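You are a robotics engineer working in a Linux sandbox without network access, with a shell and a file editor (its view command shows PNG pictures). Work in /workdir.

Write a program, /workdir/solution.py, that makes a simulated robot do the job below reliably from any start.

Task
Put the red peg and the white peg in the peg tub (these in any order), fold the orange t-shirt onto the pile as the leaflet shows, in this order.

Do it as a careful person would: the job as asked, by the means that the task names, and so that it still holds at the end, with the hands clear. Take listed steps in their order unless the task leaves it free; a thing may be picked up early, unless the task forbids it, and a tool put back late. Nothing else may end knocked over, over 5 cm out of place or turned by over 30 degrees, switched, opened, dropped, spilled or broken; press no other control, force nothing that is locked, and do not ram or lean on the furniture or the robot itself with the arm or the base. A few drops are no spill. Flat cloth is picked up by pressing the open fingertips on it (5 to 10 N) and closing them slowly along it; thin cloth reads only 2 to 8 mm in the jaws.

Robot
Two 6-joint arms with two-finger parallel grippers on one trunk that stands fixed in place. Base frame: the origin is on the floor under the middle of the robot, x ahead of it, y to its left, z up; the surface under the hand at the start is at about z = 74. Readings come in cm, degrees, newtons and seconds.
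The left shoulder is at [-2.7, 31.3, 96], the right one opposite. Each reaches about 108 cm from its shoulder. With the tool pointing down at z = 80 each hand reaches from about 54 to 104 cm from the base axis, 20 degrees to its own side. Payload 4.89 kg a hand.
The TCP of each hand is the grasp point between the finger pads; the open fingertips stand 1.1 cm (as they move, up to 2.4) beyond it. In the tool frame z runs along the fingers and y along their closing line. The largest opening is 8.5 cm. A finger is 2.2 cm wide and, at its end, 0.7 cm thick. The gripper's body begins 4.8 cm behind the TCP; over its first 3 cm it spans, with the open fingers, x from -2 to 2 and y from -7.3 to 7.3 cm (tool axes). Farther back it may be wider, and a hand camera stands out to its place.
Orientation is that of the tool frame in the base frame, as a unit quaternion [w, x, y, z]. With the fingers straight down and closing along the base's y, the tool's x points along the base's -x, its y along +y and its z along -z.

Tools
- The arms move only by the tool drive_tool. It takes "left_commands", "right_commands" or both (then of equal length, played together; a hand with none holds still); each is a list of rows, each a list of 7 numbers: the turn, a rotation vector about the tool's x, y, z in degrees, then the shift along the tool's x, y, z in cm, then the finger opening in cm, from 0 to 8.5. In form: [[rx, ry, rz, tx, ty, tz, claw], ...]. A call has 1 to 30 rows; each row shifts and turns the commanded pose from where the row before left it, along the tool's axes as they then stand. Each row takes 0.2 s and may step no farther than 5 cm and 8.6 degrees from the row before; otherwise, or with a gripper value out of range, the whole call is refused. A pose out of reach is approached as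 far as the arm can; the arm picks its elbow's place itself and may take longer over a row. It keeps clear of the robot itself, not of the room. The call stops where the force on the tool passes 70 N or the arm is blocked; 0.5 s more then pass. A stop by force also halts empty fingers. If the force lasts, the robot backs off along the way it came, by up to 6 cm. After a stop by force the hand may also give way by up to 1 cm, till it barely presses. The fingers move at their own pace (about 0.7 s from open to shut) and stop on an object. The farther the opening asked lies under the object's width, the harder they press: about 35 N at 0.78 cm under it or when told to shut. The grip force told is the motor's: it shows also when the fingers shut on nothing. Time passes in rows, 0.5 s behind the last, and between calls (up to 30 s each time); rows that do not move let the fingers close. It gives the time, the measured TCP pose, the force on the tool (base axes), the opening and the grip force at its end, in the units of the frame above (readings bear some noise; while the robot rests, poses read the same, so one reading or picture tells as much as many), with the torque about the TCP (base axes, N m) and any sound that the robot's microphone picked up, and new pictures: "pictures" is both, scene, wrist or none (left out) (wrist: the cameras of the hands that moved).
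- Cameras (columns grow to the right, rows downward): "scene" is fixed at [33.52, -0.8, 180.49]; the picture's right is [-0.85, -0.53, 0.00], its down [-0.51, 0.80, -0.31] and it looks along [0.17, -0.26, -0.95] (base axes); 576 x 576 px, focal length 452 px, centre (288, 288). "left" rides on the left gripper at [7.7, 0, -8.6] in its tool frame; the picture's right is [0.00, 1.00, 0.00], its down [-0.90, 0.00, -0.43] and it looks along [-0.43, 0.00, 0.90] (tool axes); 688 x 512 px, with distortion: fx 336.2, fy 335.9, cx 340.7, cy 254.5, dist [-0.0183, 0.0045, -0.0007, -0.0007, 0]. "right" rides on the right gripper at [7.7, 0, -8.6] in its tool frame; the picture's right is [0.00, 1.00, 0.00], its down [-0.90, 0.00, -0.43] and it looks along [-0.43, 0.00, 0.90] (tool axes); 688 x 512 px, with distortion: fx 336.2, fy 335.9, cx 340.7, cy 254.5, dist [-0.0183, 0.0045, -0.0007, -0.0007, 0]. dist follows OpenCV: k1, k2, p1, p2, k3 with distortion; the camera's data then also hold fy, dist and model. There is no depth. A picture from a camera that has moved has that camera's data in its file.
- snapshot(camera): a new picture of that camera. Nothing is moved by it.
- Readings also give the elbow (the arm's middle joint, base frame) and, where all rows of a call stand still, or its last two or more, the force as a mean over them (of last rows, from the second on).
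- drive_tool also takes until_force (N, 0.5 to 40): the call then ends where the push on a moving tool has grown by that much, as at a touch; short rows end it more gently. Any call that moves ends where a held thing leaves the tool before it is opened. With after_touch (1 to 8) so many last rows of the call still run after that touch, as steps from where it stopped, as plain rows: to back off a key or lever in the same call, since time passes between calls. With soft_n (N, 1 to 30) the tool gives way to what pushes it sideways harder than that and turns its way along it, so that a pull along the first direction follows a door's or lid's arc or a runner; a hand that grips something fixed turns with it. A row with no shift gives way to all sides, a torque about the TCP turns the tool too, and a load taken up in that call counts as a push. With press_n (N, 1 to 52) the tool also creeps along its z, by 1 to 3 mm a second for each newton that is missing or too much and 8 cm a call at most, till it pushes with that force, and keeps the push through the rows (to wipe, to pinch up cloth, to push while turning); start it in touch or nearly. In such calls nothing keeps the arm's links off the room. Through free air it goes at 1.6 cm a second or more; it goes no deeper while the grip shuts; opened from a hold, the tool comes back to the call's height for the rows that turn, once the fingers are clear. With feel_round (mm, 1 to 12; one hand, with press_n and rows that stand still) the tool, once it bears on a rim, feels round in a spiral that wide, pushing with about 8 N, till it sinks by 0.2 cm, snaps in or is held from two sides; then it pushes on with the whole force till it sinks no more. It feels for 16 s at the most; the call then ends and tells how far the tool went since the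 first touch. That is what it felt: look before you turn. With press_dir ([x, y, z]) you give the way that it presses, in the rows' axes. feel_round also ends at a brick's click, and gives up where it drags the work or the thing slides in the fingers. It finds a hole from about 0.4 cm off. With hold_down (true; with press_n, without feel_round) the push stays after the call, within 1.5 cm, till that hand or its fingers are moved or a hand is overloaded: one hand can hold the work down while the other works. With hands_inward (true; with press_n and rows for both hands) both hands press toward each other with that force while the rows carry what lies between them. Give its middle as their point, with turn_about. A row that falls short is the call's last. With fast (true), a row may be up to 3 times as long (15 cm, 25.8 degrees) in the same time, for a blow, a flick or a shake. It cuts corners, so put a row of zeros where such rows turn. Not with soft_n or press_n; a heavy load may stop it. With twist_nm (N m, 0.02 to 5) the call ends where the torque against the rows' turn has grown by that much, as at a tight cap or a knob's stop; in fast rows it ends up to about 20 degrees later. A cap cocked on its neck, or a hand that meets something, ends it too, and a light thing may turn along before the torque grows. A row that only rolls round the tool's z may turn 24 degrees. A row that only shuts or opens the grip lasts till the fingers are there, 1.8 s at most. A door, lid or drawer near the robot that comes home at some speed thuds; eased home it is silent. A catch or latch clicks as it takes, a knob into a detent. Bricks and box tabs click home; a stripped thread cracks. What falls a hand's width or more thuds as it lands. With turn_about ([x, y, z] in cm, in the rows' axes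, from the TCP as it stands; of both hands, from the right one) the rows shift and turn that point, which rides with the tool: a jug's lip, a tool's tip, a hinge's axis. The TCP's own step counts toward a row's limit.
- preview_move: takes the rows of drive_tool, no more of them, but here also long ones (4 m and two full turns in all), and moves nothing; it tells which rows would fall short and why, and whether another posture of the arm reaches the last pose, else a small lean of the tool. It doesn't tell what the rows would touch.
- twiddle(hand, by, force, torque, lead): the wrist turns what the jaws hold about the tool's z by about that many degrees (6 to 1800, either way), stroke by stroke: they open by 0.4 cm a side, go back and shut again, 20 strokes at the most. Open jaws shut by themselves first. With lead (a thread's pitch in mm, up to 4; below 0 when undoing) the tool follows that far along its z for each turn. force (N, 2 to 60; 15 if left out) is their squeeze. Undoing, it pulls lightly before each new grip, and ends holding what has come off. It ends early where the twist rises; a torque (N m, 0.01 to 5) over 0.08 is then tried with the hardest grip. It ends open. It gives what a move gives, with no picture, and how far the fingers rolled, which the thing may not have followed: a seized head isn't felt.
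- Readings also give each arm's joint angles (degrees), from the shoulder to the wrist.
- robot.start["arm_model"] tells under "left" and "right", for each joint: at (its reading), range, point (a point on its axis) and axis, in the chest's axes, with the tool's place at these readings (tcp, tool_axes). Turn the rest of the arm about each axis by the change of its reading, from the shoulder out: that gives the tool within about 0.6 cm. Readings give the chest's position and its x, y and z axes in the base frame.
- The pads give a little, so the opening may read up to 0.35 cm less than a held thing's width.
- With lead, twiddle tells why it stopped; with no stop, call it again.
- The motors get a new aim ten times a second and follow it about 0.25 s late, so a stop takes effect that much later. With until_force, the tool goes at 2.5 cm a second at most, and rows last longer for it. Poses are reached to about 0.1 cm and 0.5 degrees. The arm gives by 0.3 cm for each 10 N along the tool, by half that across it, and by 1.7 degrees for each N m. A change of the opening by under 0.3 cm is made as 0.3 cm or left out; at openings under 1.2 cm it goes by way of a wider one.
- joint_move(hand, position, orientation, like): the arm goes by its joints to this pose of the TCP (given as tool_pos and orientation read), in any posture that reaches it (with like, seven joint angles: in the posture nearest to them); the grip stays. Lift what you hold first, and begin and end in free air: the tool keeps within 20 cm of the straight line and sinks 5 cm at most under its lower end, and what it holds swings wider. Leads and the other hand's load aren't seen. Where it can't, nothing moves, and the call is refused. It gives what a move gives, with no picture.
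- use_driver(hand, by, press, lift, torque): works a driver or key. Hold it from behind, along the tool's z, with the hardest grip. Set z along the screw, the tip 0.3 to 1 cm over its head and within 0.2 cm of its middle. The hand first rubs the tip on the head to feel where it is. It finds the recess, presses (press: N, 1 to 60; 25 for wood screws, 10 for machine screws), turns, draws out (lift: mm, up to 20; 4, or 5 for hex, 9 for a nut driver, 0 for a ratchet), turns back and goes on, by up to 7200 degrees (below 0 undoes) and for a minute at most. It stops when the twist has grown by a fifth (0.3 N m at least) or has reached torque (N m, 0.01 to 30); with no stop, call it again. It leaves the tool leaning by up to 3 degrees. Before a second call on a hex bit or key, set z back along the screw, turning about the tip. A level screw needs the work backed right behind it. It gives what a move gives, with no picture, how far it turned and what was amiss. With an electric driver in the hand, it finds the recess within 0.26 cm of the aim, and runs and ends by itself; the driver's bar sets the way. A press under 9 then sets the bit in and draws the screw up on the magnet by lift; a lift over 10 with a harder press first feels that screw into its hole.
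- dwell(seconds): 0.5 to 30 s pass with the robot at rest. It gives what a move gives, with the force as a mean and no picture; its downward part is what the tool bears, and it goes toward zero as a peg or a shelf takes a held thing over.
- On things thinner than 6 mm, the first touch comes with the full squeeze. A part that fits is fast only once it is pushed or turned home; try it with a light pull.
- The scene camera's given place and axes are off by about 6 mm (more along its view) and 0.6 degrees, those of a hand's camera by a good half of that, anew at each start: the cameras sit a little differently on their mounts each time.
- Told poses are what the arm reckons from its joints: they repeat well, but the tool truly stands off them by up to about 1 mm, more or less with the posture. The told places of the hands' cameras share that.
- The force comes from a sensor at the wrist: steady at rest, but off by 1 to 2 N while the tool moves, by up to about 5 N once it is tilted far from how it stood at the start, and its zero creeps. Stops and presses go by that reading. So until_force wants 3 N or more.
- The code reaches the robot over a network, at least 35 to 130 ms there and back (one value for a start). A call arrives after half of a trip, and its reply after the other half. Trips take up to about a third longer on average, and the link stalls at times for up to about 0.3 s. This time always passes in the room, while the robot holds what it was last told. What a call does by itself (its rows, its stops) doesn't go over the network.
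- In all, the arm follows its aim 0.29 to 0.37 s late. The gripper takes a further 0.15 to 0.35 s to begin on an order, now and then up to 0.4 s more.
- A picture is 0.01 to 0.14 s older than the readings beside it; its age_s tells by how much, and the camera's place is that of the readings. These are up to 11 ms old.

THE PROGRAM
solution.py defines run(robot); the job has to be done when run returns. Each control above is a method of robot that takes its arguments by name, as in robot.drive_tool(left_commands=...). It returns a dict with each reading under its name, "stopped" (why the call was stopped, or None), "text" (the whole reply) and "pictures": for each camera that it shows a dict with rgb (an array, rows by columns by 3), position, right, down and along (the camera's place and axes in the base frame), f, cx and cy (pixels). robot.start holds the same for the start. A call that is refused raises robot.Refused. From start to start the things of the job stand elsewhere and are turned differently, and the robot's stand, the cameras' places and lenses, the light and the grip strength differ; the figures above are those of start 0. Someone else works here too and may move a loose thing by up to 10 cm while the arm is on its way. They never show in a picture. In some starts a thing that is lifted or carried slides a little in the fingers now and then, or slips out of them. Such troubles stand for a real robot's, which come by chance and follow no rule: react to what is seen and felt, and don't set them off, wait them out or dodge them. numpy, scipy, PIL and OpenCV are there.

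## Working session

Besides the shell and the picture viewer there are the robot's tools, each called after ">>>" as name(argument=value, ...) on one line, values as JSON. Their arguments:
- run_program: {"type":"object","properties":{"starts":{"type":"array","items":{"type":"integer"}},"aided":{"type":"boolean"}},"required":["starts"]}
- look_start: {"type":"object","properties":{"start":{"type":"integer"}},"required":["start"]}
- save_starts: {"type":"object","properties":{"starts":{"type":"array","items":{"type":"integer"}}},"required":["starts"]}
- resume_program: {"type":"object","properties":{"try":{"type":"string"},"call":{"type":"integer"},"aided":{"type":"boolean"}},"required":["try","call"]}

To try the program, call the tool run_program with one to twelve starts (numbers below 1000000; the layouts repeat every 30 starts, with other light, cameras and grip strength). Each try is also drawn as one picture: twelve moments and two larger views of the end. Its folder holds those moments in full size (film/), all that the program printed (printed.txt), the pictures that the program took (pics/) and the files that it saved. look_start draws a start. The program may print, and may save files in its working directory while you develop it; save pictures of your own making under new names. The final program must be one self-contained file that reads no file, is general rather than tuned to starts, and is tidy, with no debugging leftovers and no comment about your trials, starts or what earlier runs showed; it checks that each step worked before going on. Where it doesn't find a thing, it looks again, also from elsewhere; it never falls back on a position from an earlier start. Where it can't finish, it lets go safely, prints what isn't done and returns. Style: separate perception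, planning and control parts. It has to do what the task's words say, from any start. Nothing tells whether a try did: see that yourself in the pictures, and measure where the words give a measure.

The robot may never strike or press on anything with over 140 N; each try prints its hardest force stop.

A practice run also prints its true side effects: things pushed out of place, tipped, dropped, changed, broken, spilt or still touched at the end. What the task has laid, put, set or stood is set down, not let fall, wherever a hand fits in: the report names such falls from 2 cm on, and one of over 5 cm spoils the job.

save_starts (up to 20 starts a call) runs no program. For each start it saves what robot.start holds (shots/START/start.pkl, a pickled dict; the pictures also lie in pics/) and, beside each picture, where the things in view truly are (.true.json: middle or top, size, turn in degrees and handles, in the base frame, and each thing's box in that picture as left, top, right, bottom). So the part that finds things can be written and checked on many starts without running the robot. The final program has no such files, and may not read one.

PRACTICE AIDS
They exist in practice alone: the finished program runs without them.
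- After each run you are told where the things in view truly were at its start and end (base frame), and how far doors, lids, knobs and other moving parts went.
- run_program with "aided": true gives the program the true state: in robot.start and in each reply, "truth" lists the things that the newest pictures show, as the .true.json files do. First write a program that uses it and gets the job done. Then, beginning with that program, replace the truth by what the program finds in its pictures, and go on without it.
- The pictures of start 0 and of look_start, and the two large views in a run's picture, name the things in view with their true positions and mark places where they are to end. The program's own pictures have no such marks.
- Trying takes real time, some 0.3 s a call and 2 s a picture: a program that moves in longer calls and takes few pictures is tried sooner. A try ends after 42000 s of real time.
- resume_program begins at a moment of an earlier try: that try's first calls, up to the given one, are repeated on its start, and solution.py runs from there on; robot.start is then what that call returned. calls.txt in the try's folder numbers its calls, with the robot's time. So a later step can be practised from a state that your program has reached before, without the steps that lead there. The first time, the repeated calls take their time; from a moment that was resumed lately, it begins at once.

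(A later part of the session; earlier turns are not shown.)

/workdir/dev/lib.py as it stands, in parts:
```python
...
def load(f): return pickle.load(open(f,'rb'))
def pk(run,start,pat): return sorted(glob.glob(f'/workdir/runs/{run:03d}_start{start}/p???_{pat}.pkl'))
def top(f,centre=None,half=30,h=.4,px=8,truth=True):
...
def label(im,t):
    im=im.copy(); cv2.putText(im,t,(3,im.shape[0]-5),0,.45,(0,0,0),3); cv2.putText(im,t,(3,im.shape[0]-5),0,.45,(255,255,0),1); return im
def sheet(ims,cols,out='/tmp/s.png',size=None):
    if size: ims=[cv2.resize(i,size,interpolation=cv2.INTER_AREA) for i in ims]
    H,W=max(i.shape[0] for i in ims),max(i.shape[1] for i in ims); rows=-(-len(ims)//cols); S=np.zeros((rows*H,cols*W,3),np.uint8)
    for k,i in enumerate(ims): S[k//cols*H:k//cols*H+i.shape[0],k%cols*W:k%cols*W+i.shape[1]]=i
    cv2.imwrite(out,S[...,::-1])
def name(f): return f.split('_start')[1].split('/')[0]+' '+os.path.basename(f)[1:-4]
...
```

```bash
cd /workdir; cat > /tmp/a.py <<'E'
from lib import *
import re
ims=[]
for run,s in ((13,170),(14,181),(15,212),(15,235),(15,220),(15,236),(14,186),(14,209)):
    L=open(f'/workdir/runs/{run:03d}_start{s}/log.txt').read()
    pl=re.findall(r"plan s2 \S+ cost (\S+) pen (\S+) \{'l': \[([^\]]*)\], 'r': \[([^\]]*)\]\}",L)
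    fs=pk(run,s,'s2_*'); 
    for k,f in enumerate(fs[:3]):
        im=top(f,centre=(18,25),half=30,px=6)
        if k<len(pl):
            for q in pl[k][2:]:
                a,b,_=map(float,q.split(',')); cv2.circle(im,(int((55-b)*6),int((48-a)*6)),6,(0,0,0),1)
        ims.append(label(im,name(f)))
    ims+=[np.zeros_like(ims[0])]*(-len(ims)%3)
sheet(ims,6)
E
dev/py /tmp/a.py
```

```text
(no output)
```

View /tmp/s.png

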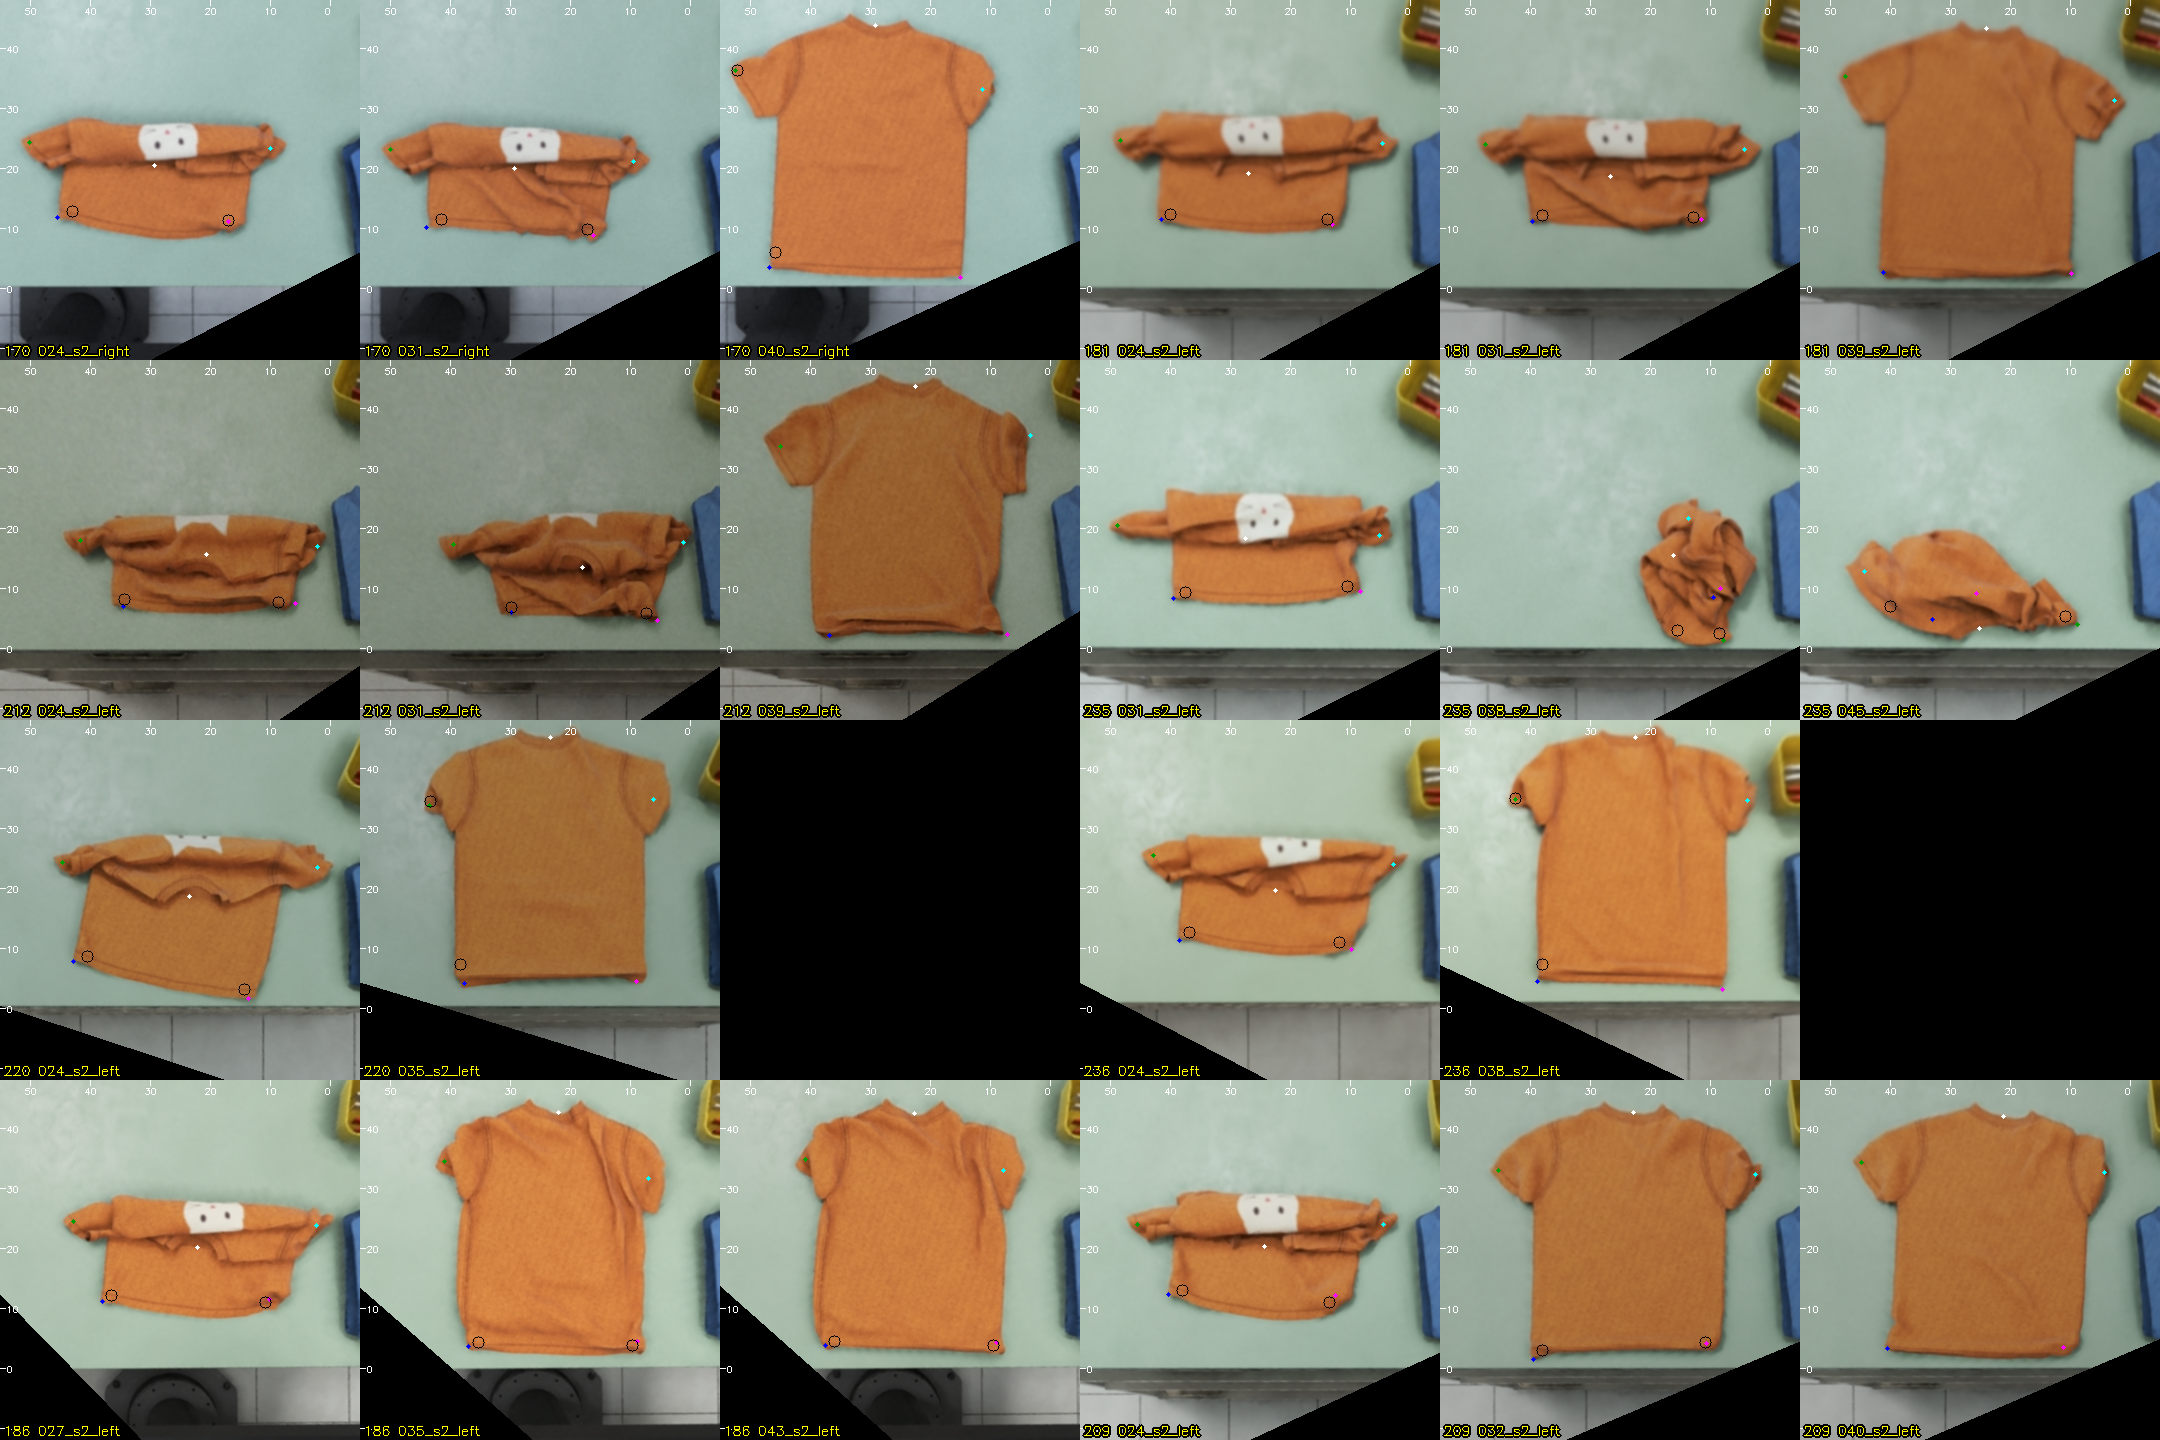

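```bash
cd /workdir; for s in 211 212 214 217 220 222 227 230 236 239; do echo == $s; sed -n '/plan s4/,$p' runs/015_start$s/log.txt | grep -A2 -E "^MEAS s[456]|^AIM|press_n|^PILE|Not done|STOP" | grep -E "^MEAS s[56]|^AIM|press_n|^PILE|Not done|STOP|^     (left|right)" | sed -E "s/real=[0-9]+ //; s/ F=\[[^]]*\]//g" | awk '!/^     /{keep=($1!="MEAS"||1)} {print}' | cut -c1-200 | uniq | head -40; done
```

```text
== 211
  t=336.8 n=12 {'press_n': 7.0}  l:[2.1, 19.3, 0.2, -89.7, 5.2, -7.8] w=0.24 r:[2.0, 6.3, 0.3, 90.8, 5.0, 8.5] w=0.32
  t=346.1 n=12 {'press_n': 10.0}  l:[2.0, 19.2, 0.3, -89.4, 4.8, -7.8] w=0.32
AIM [20.1, 13.1] 0.4 shift [1.7, -1.3]
     left [8.9, 9.1, 9.1, 9.3, 9.5] 
     right [-9.1, -9.1, -9.1, -9.5, -9.1]
PILE [14.3, -10.0] 0.4 [22.7, 18.9] true [14.4, -10.0, 3.1] 0.0
MEAS s5 up False floor 0.0 at [10.4, 11.8] 0.8 off goal [1.6, -1.2] 0.4 len 22.7 tips [[21.7, 6.7], [21.6, -5.5]] 
     left [9.1, 9.2, 9.4, 9.5, 9.7] 
     right [-9.1, -9.2, -9.4, -9.5, -9.4]
  t=396.9 n=20 {'press_n': 12}  l:[15.3, 18.6, 0.4, -89.2, -15.9, -4.1] w=0.84 r:[15.6, 6.4, 0.6, -89.4, -16.2, 24.1] w=0.68
MEAS s5 up True floor 4.2 at [15.1, -10.6] 8.7 off goal [0.8, -0.6] 8.2 len 20.7 tips [[19.1, 5.2], [20.6, -7.0]] misfit 3.1 ['it is not square'] 
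     left [8.9, 9.1, 9.3, 9.5, 8.5] 
     right [-9.1, -9.3, -9.3, -9.5, -9.5]
MEAS s6 up True floor 4.2 at [15.1, -10.6] 8.6 off goal [0.8, -0.6] 8.2 len 20.7 tips [[19.1, 5.1], [20.6, -7.1]] misfit 3.1 ['it is not square'] 
     left [9.0, 9.2, 9.4, 9.5, 8.6] 
     right [-9.1, -9.3, -9.3, -9.5, -9.5]
  t=435.9 n=22 {'press_n': 12}  l:[17.8, -5.1, 4.9, -81.5, -5.3, -0.6] w=0.72 r:[19.4, -17.0, 4.4, 98.6, -7.0, 7.4] w=0.72
MEAS s6 up True floor 4.2 at [15.0, -9.6] 1.8 off goal [0.6, 0.4] 1.4 len 22.0 tips [[20.4, 5.3], [21.8, -6.9]] misfit 1.1 [] 
     left [9.3, 9.3, 9.6, 9.5, 9.0] 
     right [-9.4, -9.5, -9.4, -9.3, -9.4]
== 212
  t=299.3 n=12 {'press_n': 7.0}  l:[2.5, 18.2, 0.4, -85.3, 5.0, 0.6] w=0.37 r:[2.8, 4.0, 0.4, 94.3, 4.1, 12.4] w=0.3
AIM [17.3, 11.3] 4.5 shift [1.2, -2.3]
     left [9.7, 9.5, 9.3, 9.0, 10.0] 
     right [-9.3, -9.3, -9.4, -9.2, -9.0]
PILE [14.5, -11.2] 5.8 [22.5, 18.8] true [14.9, -11.2, 3.1] 6.0
MEAS s5 up False floor 0.0 at [8.3, 9.3] -1.6 off goal [2.3, -1.2] -6.1 len 21.9 tips [[22.1, 6.0], [21.9, -6.2]] 
     left [9.6, 9.7, 9.6, 9.7, 9.7] 
     right [-9.6, -9.7, -9.6, -9.7, -9.6]
  t=363.6 n=19 {'press_n': 12}  l:[13.8, 15.3, 0.5, -91.5, -11.2, 16.5] w=0.7 r:[13.3, 3.5, 0.5, -91.8, -10.6, 41.1] w=0.81
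MEAS s5 up True floor 4.2 at [14.0, -9.2] 1.0 off goal [-0.3, 2.0] -4.8 len 22.1 tips [[21.1, 5.7], [22.0, -6.5]] misfit 3.1 ['its edges are off those of the pile'] 
     left [9.6, 10.0, 10.1, 10.0, 9.5] 
     right [-10.0, -10.0, -9.9, -10.0, -9.9]
MEAS s6 up True floor 4.2 at [14.0, -9.3] 1.3 off goal [-0.3, 1.9] -4.5 len 22.1 tips [[21.2, 5.7], [22.0, -6.5]] misfit 3.0 ['its edges are off those of the pile'] 
     left [9.7, 10.0, 10.2, 10.1, 9.6] 
     right [-9.9, -10.2, -10.1, -10.0, -9.8]
  t=406.2 n=20 {'press_n': 12}  l:[18.6, -3.3, 4.6, -88.5, -5.7, 4.3] w=0.7 r:[18.7, -15.4, 4.4, 91.3, -6.1, 8.1] w=2.44
  t=419.6 n=20 {'press_n': 15}  r:[18.7, -15.3, 4.2, 91.6, -6.2, 8.0] w=2.59
  t=432.2 n=20 {'press_n': 18}  r:[18.9, -15.3, 4.3, 91.5, -6.0, 8.3] w=2.29
MEAS s6 up True floor 4.2 at [18.0, -8.3] -1.8 off goal [3.8, 2.5] -7.6 len 19.0 tips [[17.5, 5.6], [18.9, -6.6]] misfit 6.4 ['its size is not that of the pile', 'its edges are off those of the pile']
     left [10.2, 10.3, 10.2, 9.5] 
     right [-9.9, -10.3, -10.2, -9.5]
Not done: fold the shirt onto the pile (the shirt is folded, but its size is not that of the pile and its edges are off those of the pile).
== 214
  t=331.8 n=13 {'press_n': 9}  l:[6.5, 29.9, 0.3, -100.5, 12.9, -2.8] w=0.31 r:[4.9, 15.4, 0.3, 78.9, 12.9, -2.3] w=0.36
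AIM [25.9, 18.6] -10.9 shift [1.7, -0.9]
     left [10.2, 9.9, 9.5, 9.8, 9.9, 10.0] 
     right [-9.6, -9.7, -10.0, -10.1, -9.7, -3.5]
PILE [15.8, -11.8] 3.3 [22.8, 18.9] true [16.1, -11.5, 3.1] 4.0
MEAS s5 up False floor 0.0 at [16.6, 19.7] -8.0 off goal [1.8, -0.7] 3.0 len 23.4 tips [[23.1, 7.0], [22.0, -5.2]] 
     left [10.0, 10.1, 10.1, 10.1, 10.1, 10.1] 
     right [-9.9, -10.1, -10.3, -10.2, -9.8, -4.6]
  t=403.2 n=21 {'press_n': 12}  l:[22.5, 25.9, 0.4, -98.3, -17.1, -10.0] w=0.77 r:[20.7, 14.0, 0.4, -97.7, -12.9, 22.5] w=0.77
MEAS s5 up True floor 4.2 at [15.0, -12.7] 5.7 off goal [-0.8, -0.9] 2.4 len 21.7 tips [[20.0, 4.9], [21.6, -7.3]] misfit 1.8 [] 
     left [9.9, 10.3, 10.3, 10.1, 9.5] 
     right [-10.2, -10.2, -10.2, -10.2, -10.0]
MEAS s6 up True floor 4.2 at [15.0, -12.7] 5.6 off goal [-0.8, -0.9] 2.3 len 21.8 tips [[20.0, 4.9], [21.6, -7.3]] misfit 1.8 [] 
     left [9.9, 10.3, 10.5, 10.1, 9.5] 
     right [-10.2, -10.2, -10.2, -10.2, -10.0]
== 217
  t=290.2 n=12 {'press_n': 7.0}  l:[2.0, 18.9, 0.4, -88.7, 4.9, -0.1] w=0.39 r:[2.0, 4.9, 0.2, 91.1, 4.7, 8.3] w=0.27
  t=299.6 n=12 {'press_n': 10.0}  r:[2.0, 5.0, 0.2, 91.3, 4.9, 8.2] w=0.27
  t=309.3 n=12 {'press_n': 13.0}  r:[2.0, 5.0, 0.2, 91.1, 4.8, 8.5] w=0.23
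AIM [17.6, 12.2] 0.9 shift [2.3, 0.1]
     left [9.4, 9.2, 9.2, 9.1, 9.3] 
     right [-9.6, -9.2, -9.0, -9.1, -9.3]
PILE [14.5, -9.1] 0.6 [23.0, 19.1] true [14.3, -9.3, 3.1] 1.0
MEAS s5 up False floor 0.0 at [8.0, 12.1] 0.8 off goal [1.8, -0.0] -0.1 len 22.0 tips [[22.0, 6.6], [21.3, -5.6]] 
     left [9.5, 9.5, 9.4, 9.4, 9.3] 
     right [-9.5, -9.5, -9.4, -9.5, -9.3]
  t=358.6 n=20 {'press_n': 12}  l:[12.2, 18.6, 0.6, -89.4, -16.1, -0.4] w=0.7 r:[12.2, 6.8, 0.4, -89.2, -16.3, 24.5] w=0.74
  t=371.1 n=18 {'press_n': 15}  r:[12.2, 7.0, 0.4, -89.2, -16.4, 24.9] w=0.62
MEAS s5 up True floor 4.2 at [13.2, -8.1] 0.4 off goal [-1.3, 1.0] -0.2 len 21.0 tips [[20.1, 5.3], [20.9, -6.9]] misfit 1.7 [] 
     left [9.9, 9.9, 10.0, 10.0, 9.2] 
     right [-9.9, -9.9, -10.0, -10.0, -10.0]
MEAS s6 up True floor 4.2 at [13.1, -8.1] 0.4 off goal [-1.4, 1.0] -0.2 len 21.2 tips [[20.3, 5.2], [21.1, -7.0]] misfit 1.8 [] 
     left [9.9, 9.9, 10.0, 10.0, 9.4] 
     right [-9.9, -9.9, -10.0, -10.0, -10.0]
== 220
  t=240.5 n=13 {'press_n': 9}  l:[6.0, 30.6, 0.4, -89.6, 13.1, -3.6] w=0.72 r:[6.9, 17.4, 0.3, 90.2, 13.2, 4.2] w=0.64
AIM [17.0, 24.2] 0.4 shift [0.9, -2.0]
     left [9.1, 8.8, 9.0, 9.0, 8.8] 
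     right [-8.9, -9.2, -9.0, -8.8, -9.0]
PILE [13.1, -12.1] 3.2 [22.6, 18.7] true [13.6, -12.0, 3.1] 3.0
MEAS s5 up False floor 0.0 at [7.0, 22.4] -0.1 off goal [1.2, -1.7] -0.4 len 21.2 tips [[22.2, 6.4], [22.2, -5.8]] 
     left [9.1, 9.1, 9.1, 9.1, 8.9] 
     right [-8.9, -9.1, -9.1, -9.1, -9.1]
  t=309.2 n=18 {'press_n': 12}  l:[12.1, 28.8, 0.4, -90.2, -15.8, -12.0] w=0.68 r:[12.0, 16.6, 0.6, -90.0, -16.0, 20.3] w=0.64
  t=321.3 n=18 {'press_n': 15}  r:[12.0, 16.9, 0.3, -90.1, -15.5, 20.4] w=0.36
MEAS s5 up False floor 4.2 at [14.2, -14.5] 28.5 off goal [1.0, -2.4] 25.2 len 22.8 tips [[21.8, 5.7], [22.7, -6.5]] misfit 8.7 ['its size is not that of the pile', 'its edges are off those of the pil
     left [7.2, 10.1, 10.9, 11.0, 9.9] 
     right [-8.7, -10.5, -10.6, -10.7, -10.6]
  t=378.2 n=20 {'press_n': 12}  l:[16.2, -7.3, 4.4, -61.5, 0.9, -13.9] w=0.8 r:[21.9, -17.7, 4.8, -61.5, -12.5, 11.1] w=0.76
MEAS s5 up False floor 4.2 at [13.8, -13.4] 12.4 off goal [0.6, -1.3] 9.1 len 24.9 tips [[24.7, 5.9], [23.4, -6.3]] misfit 3.7 ['its size is not that of the pile', 'its edges are off those of the pile
     left [6.2, 10.1, 10.3, 10.4, 10.3, 9.3] 
     right [-9.2, -10.2, -10.3, -10.3, -10.4, -9.4]
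  t=435.2 n=22 {'press_n': 12}  l:[18.2, -6.6, 4.6, -77.7, -1.0, -21.4] w=0.84 r:[20.7, -18.2, 4.4, -77.2, -8.1, 10.6] w=0.68
MEAS s5 up False floor 4.2 at [17.3, -14.3] 28.7 off goal [4.1, -2.4] 25.4 len 23.6 tips [[23.5, 6.8], [19.7, -5.4]] misfit 11.2 ['its size is not that of the pile', 'its edges are off those of the pi
     left [5.9, 9.1, 10.4, 10.7, 10.3, 9.3] 
     right [-8.0, -9.3, -10.4, -11.2, -9.0, 0.7]
  t=491.2 n=23 {'press_n': 12}  l:[16.5, -7.1, 4.4, -61.4, 1.2, -13.4] w=0.76 r:[22.3, -17.7, 4.8, -61.1, -12.3, 11.0] w=0.8
MEAS s5 up False floor 4.2 at [14.2, -12.7] 12.0 off goal [1.1, -0.6] 8.8 len 26.5 tips [[26.1, 5.7], [25.8, -6.5]] misfit 3.4 ['its size is not that of the pile', 'its edges are off those of the pile
     left [5.6, 9.9, 10.2, 10.5, 10.2, 9.0] 
     right [-9.5, -9.9, -10.2, -10.5, -10.7, -10.6]
  t=547.0 n=20 {'press_n': 12}  l:[20.2, -6.1, 4.4, -77.9, -0.1, -25.1] w=0.6 r:[22.7, -17.5, 4.6, -77.7, -6.8, 6.6] w=0.4
Not done: fold the shirt onto the pile (the shirt has come unfolded).
== 222
  t=232.2 n=13 {'press_n': 9}  l:[6.0, 28.9, 0.2, -88.0, 13.5, -3.6] w=0.32 r:[6.2, 15.0, 0.3, 92.4, 13.4, 0.9] w=0.27
  t=242.8 n=13 {'press_n': 12}  r:[6.1, 15.0, 0.3, 92.1, 13.3, 0.2] w=0.27
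  t=252.8 n=13 {'press_n': 15}  r:[6.2, 15.1, 0.2, 92.4, 13.5, 0.9] w=0.24
AIM [18.5, 22.4] 2.2 shift [3.3, 2.5]
     left [9.6, 9.5, 9.3, 9.6, 10.1, 7.3] 
     right [-9.7, -9.3, -9.5, -9.8, -9.7, -6.2]
PILE [14.2, -11.6] 4.6 [23.0, 19.0] true [14.3, -11.4, 3.1] 5.0
MEAS s5 up False floor 0.0 at [11.0, 24.9] -5.7 off goal [3.9, 2.8] -7.9 len 23.3 tips [[22.6, 6.2], [22.4, -6.0]] 
     left [9.6, 9.8, 9.7, 9.9, 10.0, 8.3] 
     right [-9.6, -9.8, -9.8, -10.0, -10.0, -7.0]
  t=321.7 n=19 {'press_n': 12}  l:[17.3, 30.5, 0.6, -96.1, -16.3, 1.4] w=1.16 r:[16.1, 18.5, 0.3, 84.3, -14.7, 13.9] w=0.65
MEAS s5 up True floor 0.0 at [13.3, 21.5] 274.6 off goal [-1.5, -0.7] 4.6 len 20.7 tips [[19.5, 5.9], [20.6, -6.3]] 
     left [10.0, 10.3, 10.4, 10.1, 9.6] 
     right [-9.9, -10.4, -10.3, -10.0, -9.7]
  t=360.9 n=21 {'press_n': 12}  l:[19.5, 18.3, 0.5, -175.5, -12.9, 15.2] w=0.65 r:[7.5, 17.5, 0.4, 4.7, 11.3, 17.2] w=0.84
MEAS s5 up True floor 4.2 at [13.7, -11.9] 4.3 off goal [-0.6, -0.2] -0.3 len 21.7 tips [[21.0, 5.6], [21.6, -6.6]] misfit 0.7 [] 
     left [10.0, 10.5, 10.4, 10.1, 9.6] 
     right [-10.5, -10.4, -10.3, -10.2, -9.7]
MEAS s6 up True floor 4.2 at [13.7, -11.9] 4.3 off goal [-0.6, -0.2] -0.3 len 21.7 tips [[21.0, 5.7], [21.5, -6.5]] misfit 0.7 [] 
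     left [10.0, 10.5, 10.4, 10.1, 9.6] 
     right [-10.5, -10.4, -10.3, -10.2, -9.7]
== 227
  t=328.5 n=12 {'press_n': 7.0}  l:[3.6, 18.7, 0.3, -90.1, 5.1, 28.0] w=0.32 r:[4.1, 5.2, 0.3, 90.3, 4.7, 32.2] w=0.36
AIM [26.3, 11.4] 0.0 shift [1.6, -1.0]
     left [10.0, 9.7, 9.7, 9.8, 9.5] 
     right [-9.7, -9.9, -10.0, -9.7, -9.7]
PILE [14.6, -11.7] 2.5 [22.7, 18.8] true [15.0, -11.7, 3.1] 2.5
MEAS s5 up False floor 0.0 at [16.7, 10.3] 3.0 off goal [1.8, -1.2] 3.0 len 22.8 tips [[22.7, 6.7], [22.0, -5.5]] 
     left [9.9, 10.1, 9.9, 9.8, 9.6] 
     right [-9.8, -10.0, -10.0, -9.8, -9.6]
  t=388.1 n=20 {'press_n': 12}  l:[21.6, 17.1, 0.3, 93.1, -14.8, -17.0] w=0.84 r:[22.0, 5.1, 0.4, 92.7, -17.0, 11.4] w=0.88
MEAS s5 up False floor 0.0 at [25.2, 18.5] -102.6 off goal [-0.3, -0.9] 2.9 len 22.2 tips [[21.5, 6.6], [21.7, -5.6]] 
     left [10.1, 10.1, 10.2, 10.1, 9.9] 
     right [-9.6, -10.2, -10.4, -10.1, -9.6]
  t=427.4 n=20 {'press_n': 12}  l:[18.7, 14.9, 0.5, -12.8, 11.7, 13.7] w=0.88 r:[30.7, 12.4, 0.5, 167.6, -4.1, 17.5] w=0.88
MEAS s5 up True floor 4.2 at [14.8, -12.4] 7.8 off goal [0.2, -0.7] 5.3 len 20.7 tips [[19.3, 5.2], [20.6, -7.0]] misfit 2.0 [] 
     left [9.5, 10.0, 10.0, 9.9, 8.9] 
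     right [-9.9, -10.0, -10.0, -9.9, -9.9]
MEAS s6 up True floor 4.2 at [14.9, -12.4] 7.8 off goal [0.2, -0.7] 5.3 len 20.7 tips [[19.3, 5.2], [20.6, -7.0]] misfit 2.0 [] 
     left [9.5, 10.0, 10.0, 9.9, 8.9] 
     right [-9.9, -10.0, -10.0, -9.9, -9.9]
== 230
  t=261.9 n=13 {'press_n': 9}  l:[5.9, 38.1, 0.2, -91.6, 12.2, -36.6] w=0.4 r:[6.0, 25.1, 0.2, 78.1, 7.2, -30.1] w=0.36
AIM [26.1, 31.6] -1.7 shift [-0.2, -0.0]
     left [8.8, 9.0, 9.1, 8.9, 8.6] 
     right [-9.3, -9.0, -9.0, -8.9, -8.9]
PILE [14.7, -9.7] 7.5 [22.5, 18.6] true [15.0, -9.6, 3.1] 8.5
MEAS s5 up False floor 0.0 at [15.8, 32.6] -3.4 off goal [0.9, 0.7] -1.7 len 22.4 tips [[22.1, 6.2], [22.2, -6.0]] 
     left [9.0, 9.3, 9.3, 9.1, 8.8] 
     right [-9.2, -9.2, -9.2, -9.1, -8.9]
  t=327.4 n=19 {'press_n': 12}  l:[21.7, 38.4, 0.5, -93.4, -16.1, -2.9] w=0.76 r:[21.0, 26.2, 0.5, 86.3, -15.3, 5.0] w=0.72
MEAS s5 up False floor 0.0 at [30.4, 40.3] -91.7 off goal [-0.3, 0.5] -2.2 len 21.3 tips [[21.2, 6.3], [20.8, -5.9]] 
     left [9.1, 9.2, 9.1, 9.1, 9.0] 
     right [-9.1, -9.2, -9.3, -9.2, -8.8]
MEAS s5 up False floor 0.0 at [30.5, 40.4] -91.3 off goal [-0.4, 0.5] -1.8 len 21.5 tips [[21.3, 6.2], [20.9, -6.0]] 
     left [9.1, 9.2, 9.1, 9.1, 8.8] 
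     right [-9.1, -9.2, -9.2, -9.1, -9.0]
MEAS s5 up False floor 0.0 at [30.5, 40.4] -91.4 off goal [-0.4, 0.5] -1.9 len 21.5 tips [[21.3, 6.2], [21.0, -6.0]] 
     left [9.1, 9.2, 9.1, 9.0, 8.9] 
     right [-9.1, -9.2, -9.1, -9.1, -9.0]
MEAS s5 up False floor 0.0 at [30.5, 40.4] -91.4 off goal [-0.4, 0.5] -1.9 len 21.5 tips [[21.3, 6.2], [20.9, -6.0]] 
     left [9.1, 9.2, 9.1, 9.1, 8.8] 
     right [-9.1, -9.2, -9.2, -9.1, -9.0]
MEAS s5 up False floor 0.0 at [30.5, 40.4] -91.4 off goal [-0.4, 0.5] -1.9 len 21.5 tips [[21.3, 6.2], [20.9, -6.0]] 
     left [9.1, 9.2, 9.1, 9.2, 8.8] 
     right [-9.1, -9.2, -9.2, -9.1, -9.0]
Not done: fold the shirt onto the pile (turning the shirt over did not work).
== 236
  t=265.1 n=13 {'press_n': 9}  l:[5.3, 28.9, 0.2, -83.8, 12.7, 5.2] w=0.84 r:[6.0, 14.5, 0.2, 96.0, 12.7, 5.7] w=0.44
AIM [21.7, 23.6] 6.2 shift [1.5, -0.6]
     left [9.4, 9.7, 9.6, 9.5, 8.9] 
     right [-9.6, -9.6, -9.7, -9.5, -9.6]
PILE [14.0, -11.8] 0.8 [23.0, 19.0] true [14.5, -11.5, 3.1] 1.0
MEAS s5 up False floor 0.0 at [12.2, 21.7] 8.3 off goal [1.6, -0.9] 2.1 len 21.5 tips [[21.1, 5.6], [21.0, -6.6]] 
     left [9.5, 9.7, 9.7, 9.7, 9.2] 
     right [-9.6, -9.8, -9.7, -9.5, -9.5]
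  t=318.0 n=18 {'press_n': 12}  l:[16.1, 27.8, 0.4, -81.8, -15.3, -6.2] w=0.64 r:[18.0, 15.8, 0.6, 98.4, -16.2, 1.3] w=0.68
MEAS s5 up False floor 0.0 at [15.2, 16.5] -101.0 off goal [1.5, 1.2] -11.0 len 21.1 tips [[20.5, 5.7], [21.0, -6.5]] 
     left [9.6, 9.6, 9.7, 9.6, 9.2] 
     right [-9.4, -9.6, -9.7, -9.5, -9.4]
  t=356.4 n=20 {'press_n': 12}  l:[8.0, 13.3, 0.5, -11.1, 14.9, 13.3] w=0.79 r:[20.0, 11.1, 0.5, 169.2, -8.4, 18.0] w=0.64
MEAS s5 up True floor 4.2 at [14.4, -12.0] 2.6 off goal [0.4, -0.2] 1.7 len 21.2 tips [[21.0, 7.0], [19.5, -5.2]] misfit 0.9 [] 
     left [9.6, 9.9, 9.7, 9.5, 9.1] 
     right [-9.4, -9.8, -9.8, -9.5, -8.5]
MEAS s6 up True floor 4.2 at [14.6, -12.0] 3.0 off goal [0.6, -0.3] 2.1 len 21.2 tips [[21.1, 6.9], [19.4, -5.3]] misfit 1.2 [] 
     left [9.7, 9.7, 9.7, 9.5, 9.1] 
     right [-9.3, -9.7, -9.7, -9.5, -8.5]
== 239
  t=300.6 n=13 {'press_n': 9}  l:[3.1, 15.6, 0.2, -84.0, 5.7, -7.2] w=0.27 r:[4.8, 5.2, 0.2, 96.5, 11.8, 13.7] w=0.72
  t=309.7 n=12 {'press_n': 10.0}  l:[3.1, 15.6, 0.1, -83.9, 6.0, -7.4] w=0.0
  t=319.0 n=12 {'press_n': 13.0}  l:[3.2, 15.7, 0.1, -83.9, 6.3, -7.0] w=0.0
     left [6.5, 7.2, 8.1, 9.1, 9.6, 10.2, 10.1, 9.9, 9.6, 9.3, 7.9] 
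     right [-8.1, -8.1, -8.4, -8.6, -9.1, -9.4, -9.9, -11.1, -11.8, -12.5, -4.8]
  t=340.1 n=12 {'press_n': 7.0}  l:[2.2, 15.1, 0.2, -83.4, 6.1, -7.7] w=0.19 r:[3.9, 4.9, 0.3, 96.8, 4.1, 9.0] w=0.34
  t=348.8 n=12 {'press_n': 10.0}  l:[2.3, 15.1, 0.1, -83.1, 6.2, -7.2] w=0.15
  t=357.9 n=12 {'press_n': 13.0}  l:[2.3, 15.2, 0.1, -83.3, 6.0, -7.4] w=0.3
AIM [22.2, 12.9] 6.6 shift [2.9, -2.1]
     left [9.8, 10.2, 10.5, 10.7, 11.4] 
     right [-10.0, -9.9, -10.7, -10.8, -10.6]
PILE [16.0, -10.0] 3.9 [22.6, 18.7] true [16.1, -10.1, 3.1] 4.5
MEAS s5 up False floor 0.0 at [12.5, 10.5] 4.9 off goal [1.4, -1.3] -1.7 len 22.0 tips [[21.5, 6.2], [21.4, -6.0]] 
     left [10.1, 10.4, 10.8, 11.1, 11.3] 
     right [-9.8, -10.3, -10.9, -11.0, -11.0]
  t=404.1 n=20 {'press_n': 12}  l:[16.8, 17.2, 0.3, -85.3, -15.3, -9.4] w=0.65 r:[17.9, 5.1, 0.5, -85.0, -17.7, 18.8] w=0.8
MEAS s5 up True floor 4.2 at [17.8, -9.2] 0.6 off goal [1.8, 0.6] -3.3 len 20.3 tips [[20.1, 6.2], [19.0, -6.0]] misfit 2.6 ['its size is not that of the pile', 'its edges are off those of the pile'] 
     left [9.7, 10.3, 10.6, 10.8, 10.0] 
     right [-9.9, -10.3, -10.6, -10.8, -9.4]
MEAS s6 up True floor 4.2 at [17.8, -9.2] 0.7 off goal [1.8, 0.6] -3.2 len 20.3 tips [[20.1, 6.2], [19.0, -6.0]] misfit 2.6 ['its size is not that of the pile', 'its edges are off those of the pile'] 
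     left [9.8, 10.3, 10.7, 10.8, 10.0] 
     right [-9.9, -10.3, -10.6, -10.8, -9.0]
  t=446.7 n=21 {'press_n': 12}  l:[21.2, -3.1, 4.4, -89.3, -5.7, -0.1] w=2.93 r:[21.4, -15.1, 4.4, 90.6, -6.0, 8.1] w=0.49
  t=460.7 n=21 {'press_n': 15}  l:[21.2, -3.0, 4.3, -89.3, -5.7, 0.6] w=2.74
  t=478.8 n=21 {'press_n': 18}  l:[21.4, -2.9, 3.8, -88.8, -4.8, 0.1] w=4.56
MEAS s6 up True floor 4.2 at [19.6, -8.0] -8.4 off goal [3.7, 1.7] -12.3 len 18.6 tips [[17.5, 5.7], [18.4, -6.5]] misfit 7.1 ['its size is not that of the pile', 'its edges are off those of the pile'
     left [9.9, 10.7, 10.5, 9.4] 
     right [-9.9, -10.6, -10.4, -10.2]
Not done: fold the shirt onto the pile (the shirt is folded, but its size is not that of the pile and its edges are off those of the pile).
```

```bash
cd /workdir; cat > /tmp/a.py <<'E'
from lib import *
ims=[]
for s in (211,212,222,227,236,239):
    f=[f for f in pk(15,s,'s5hang_*') if 'scene' not in f][-1]
    ims.append(label(cv2.resize(load(f)['rgb'],(430,320)),name(f)))
    for f in pk(15,s,'s5x2_*')[-2:]:
        ims.append(label(top(f,centre=(14,-10),half=20,px=8,h=5.5),name(f)))
    f=pk(15,s,'s6_*')[0]; ims.append(label(top(f,centre=(14,-10),half=20,px=8,h=5.5),name(f)))
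sheet(ims,4)
E
dev/py /tmp/a.py
```

```text
(no output)
```

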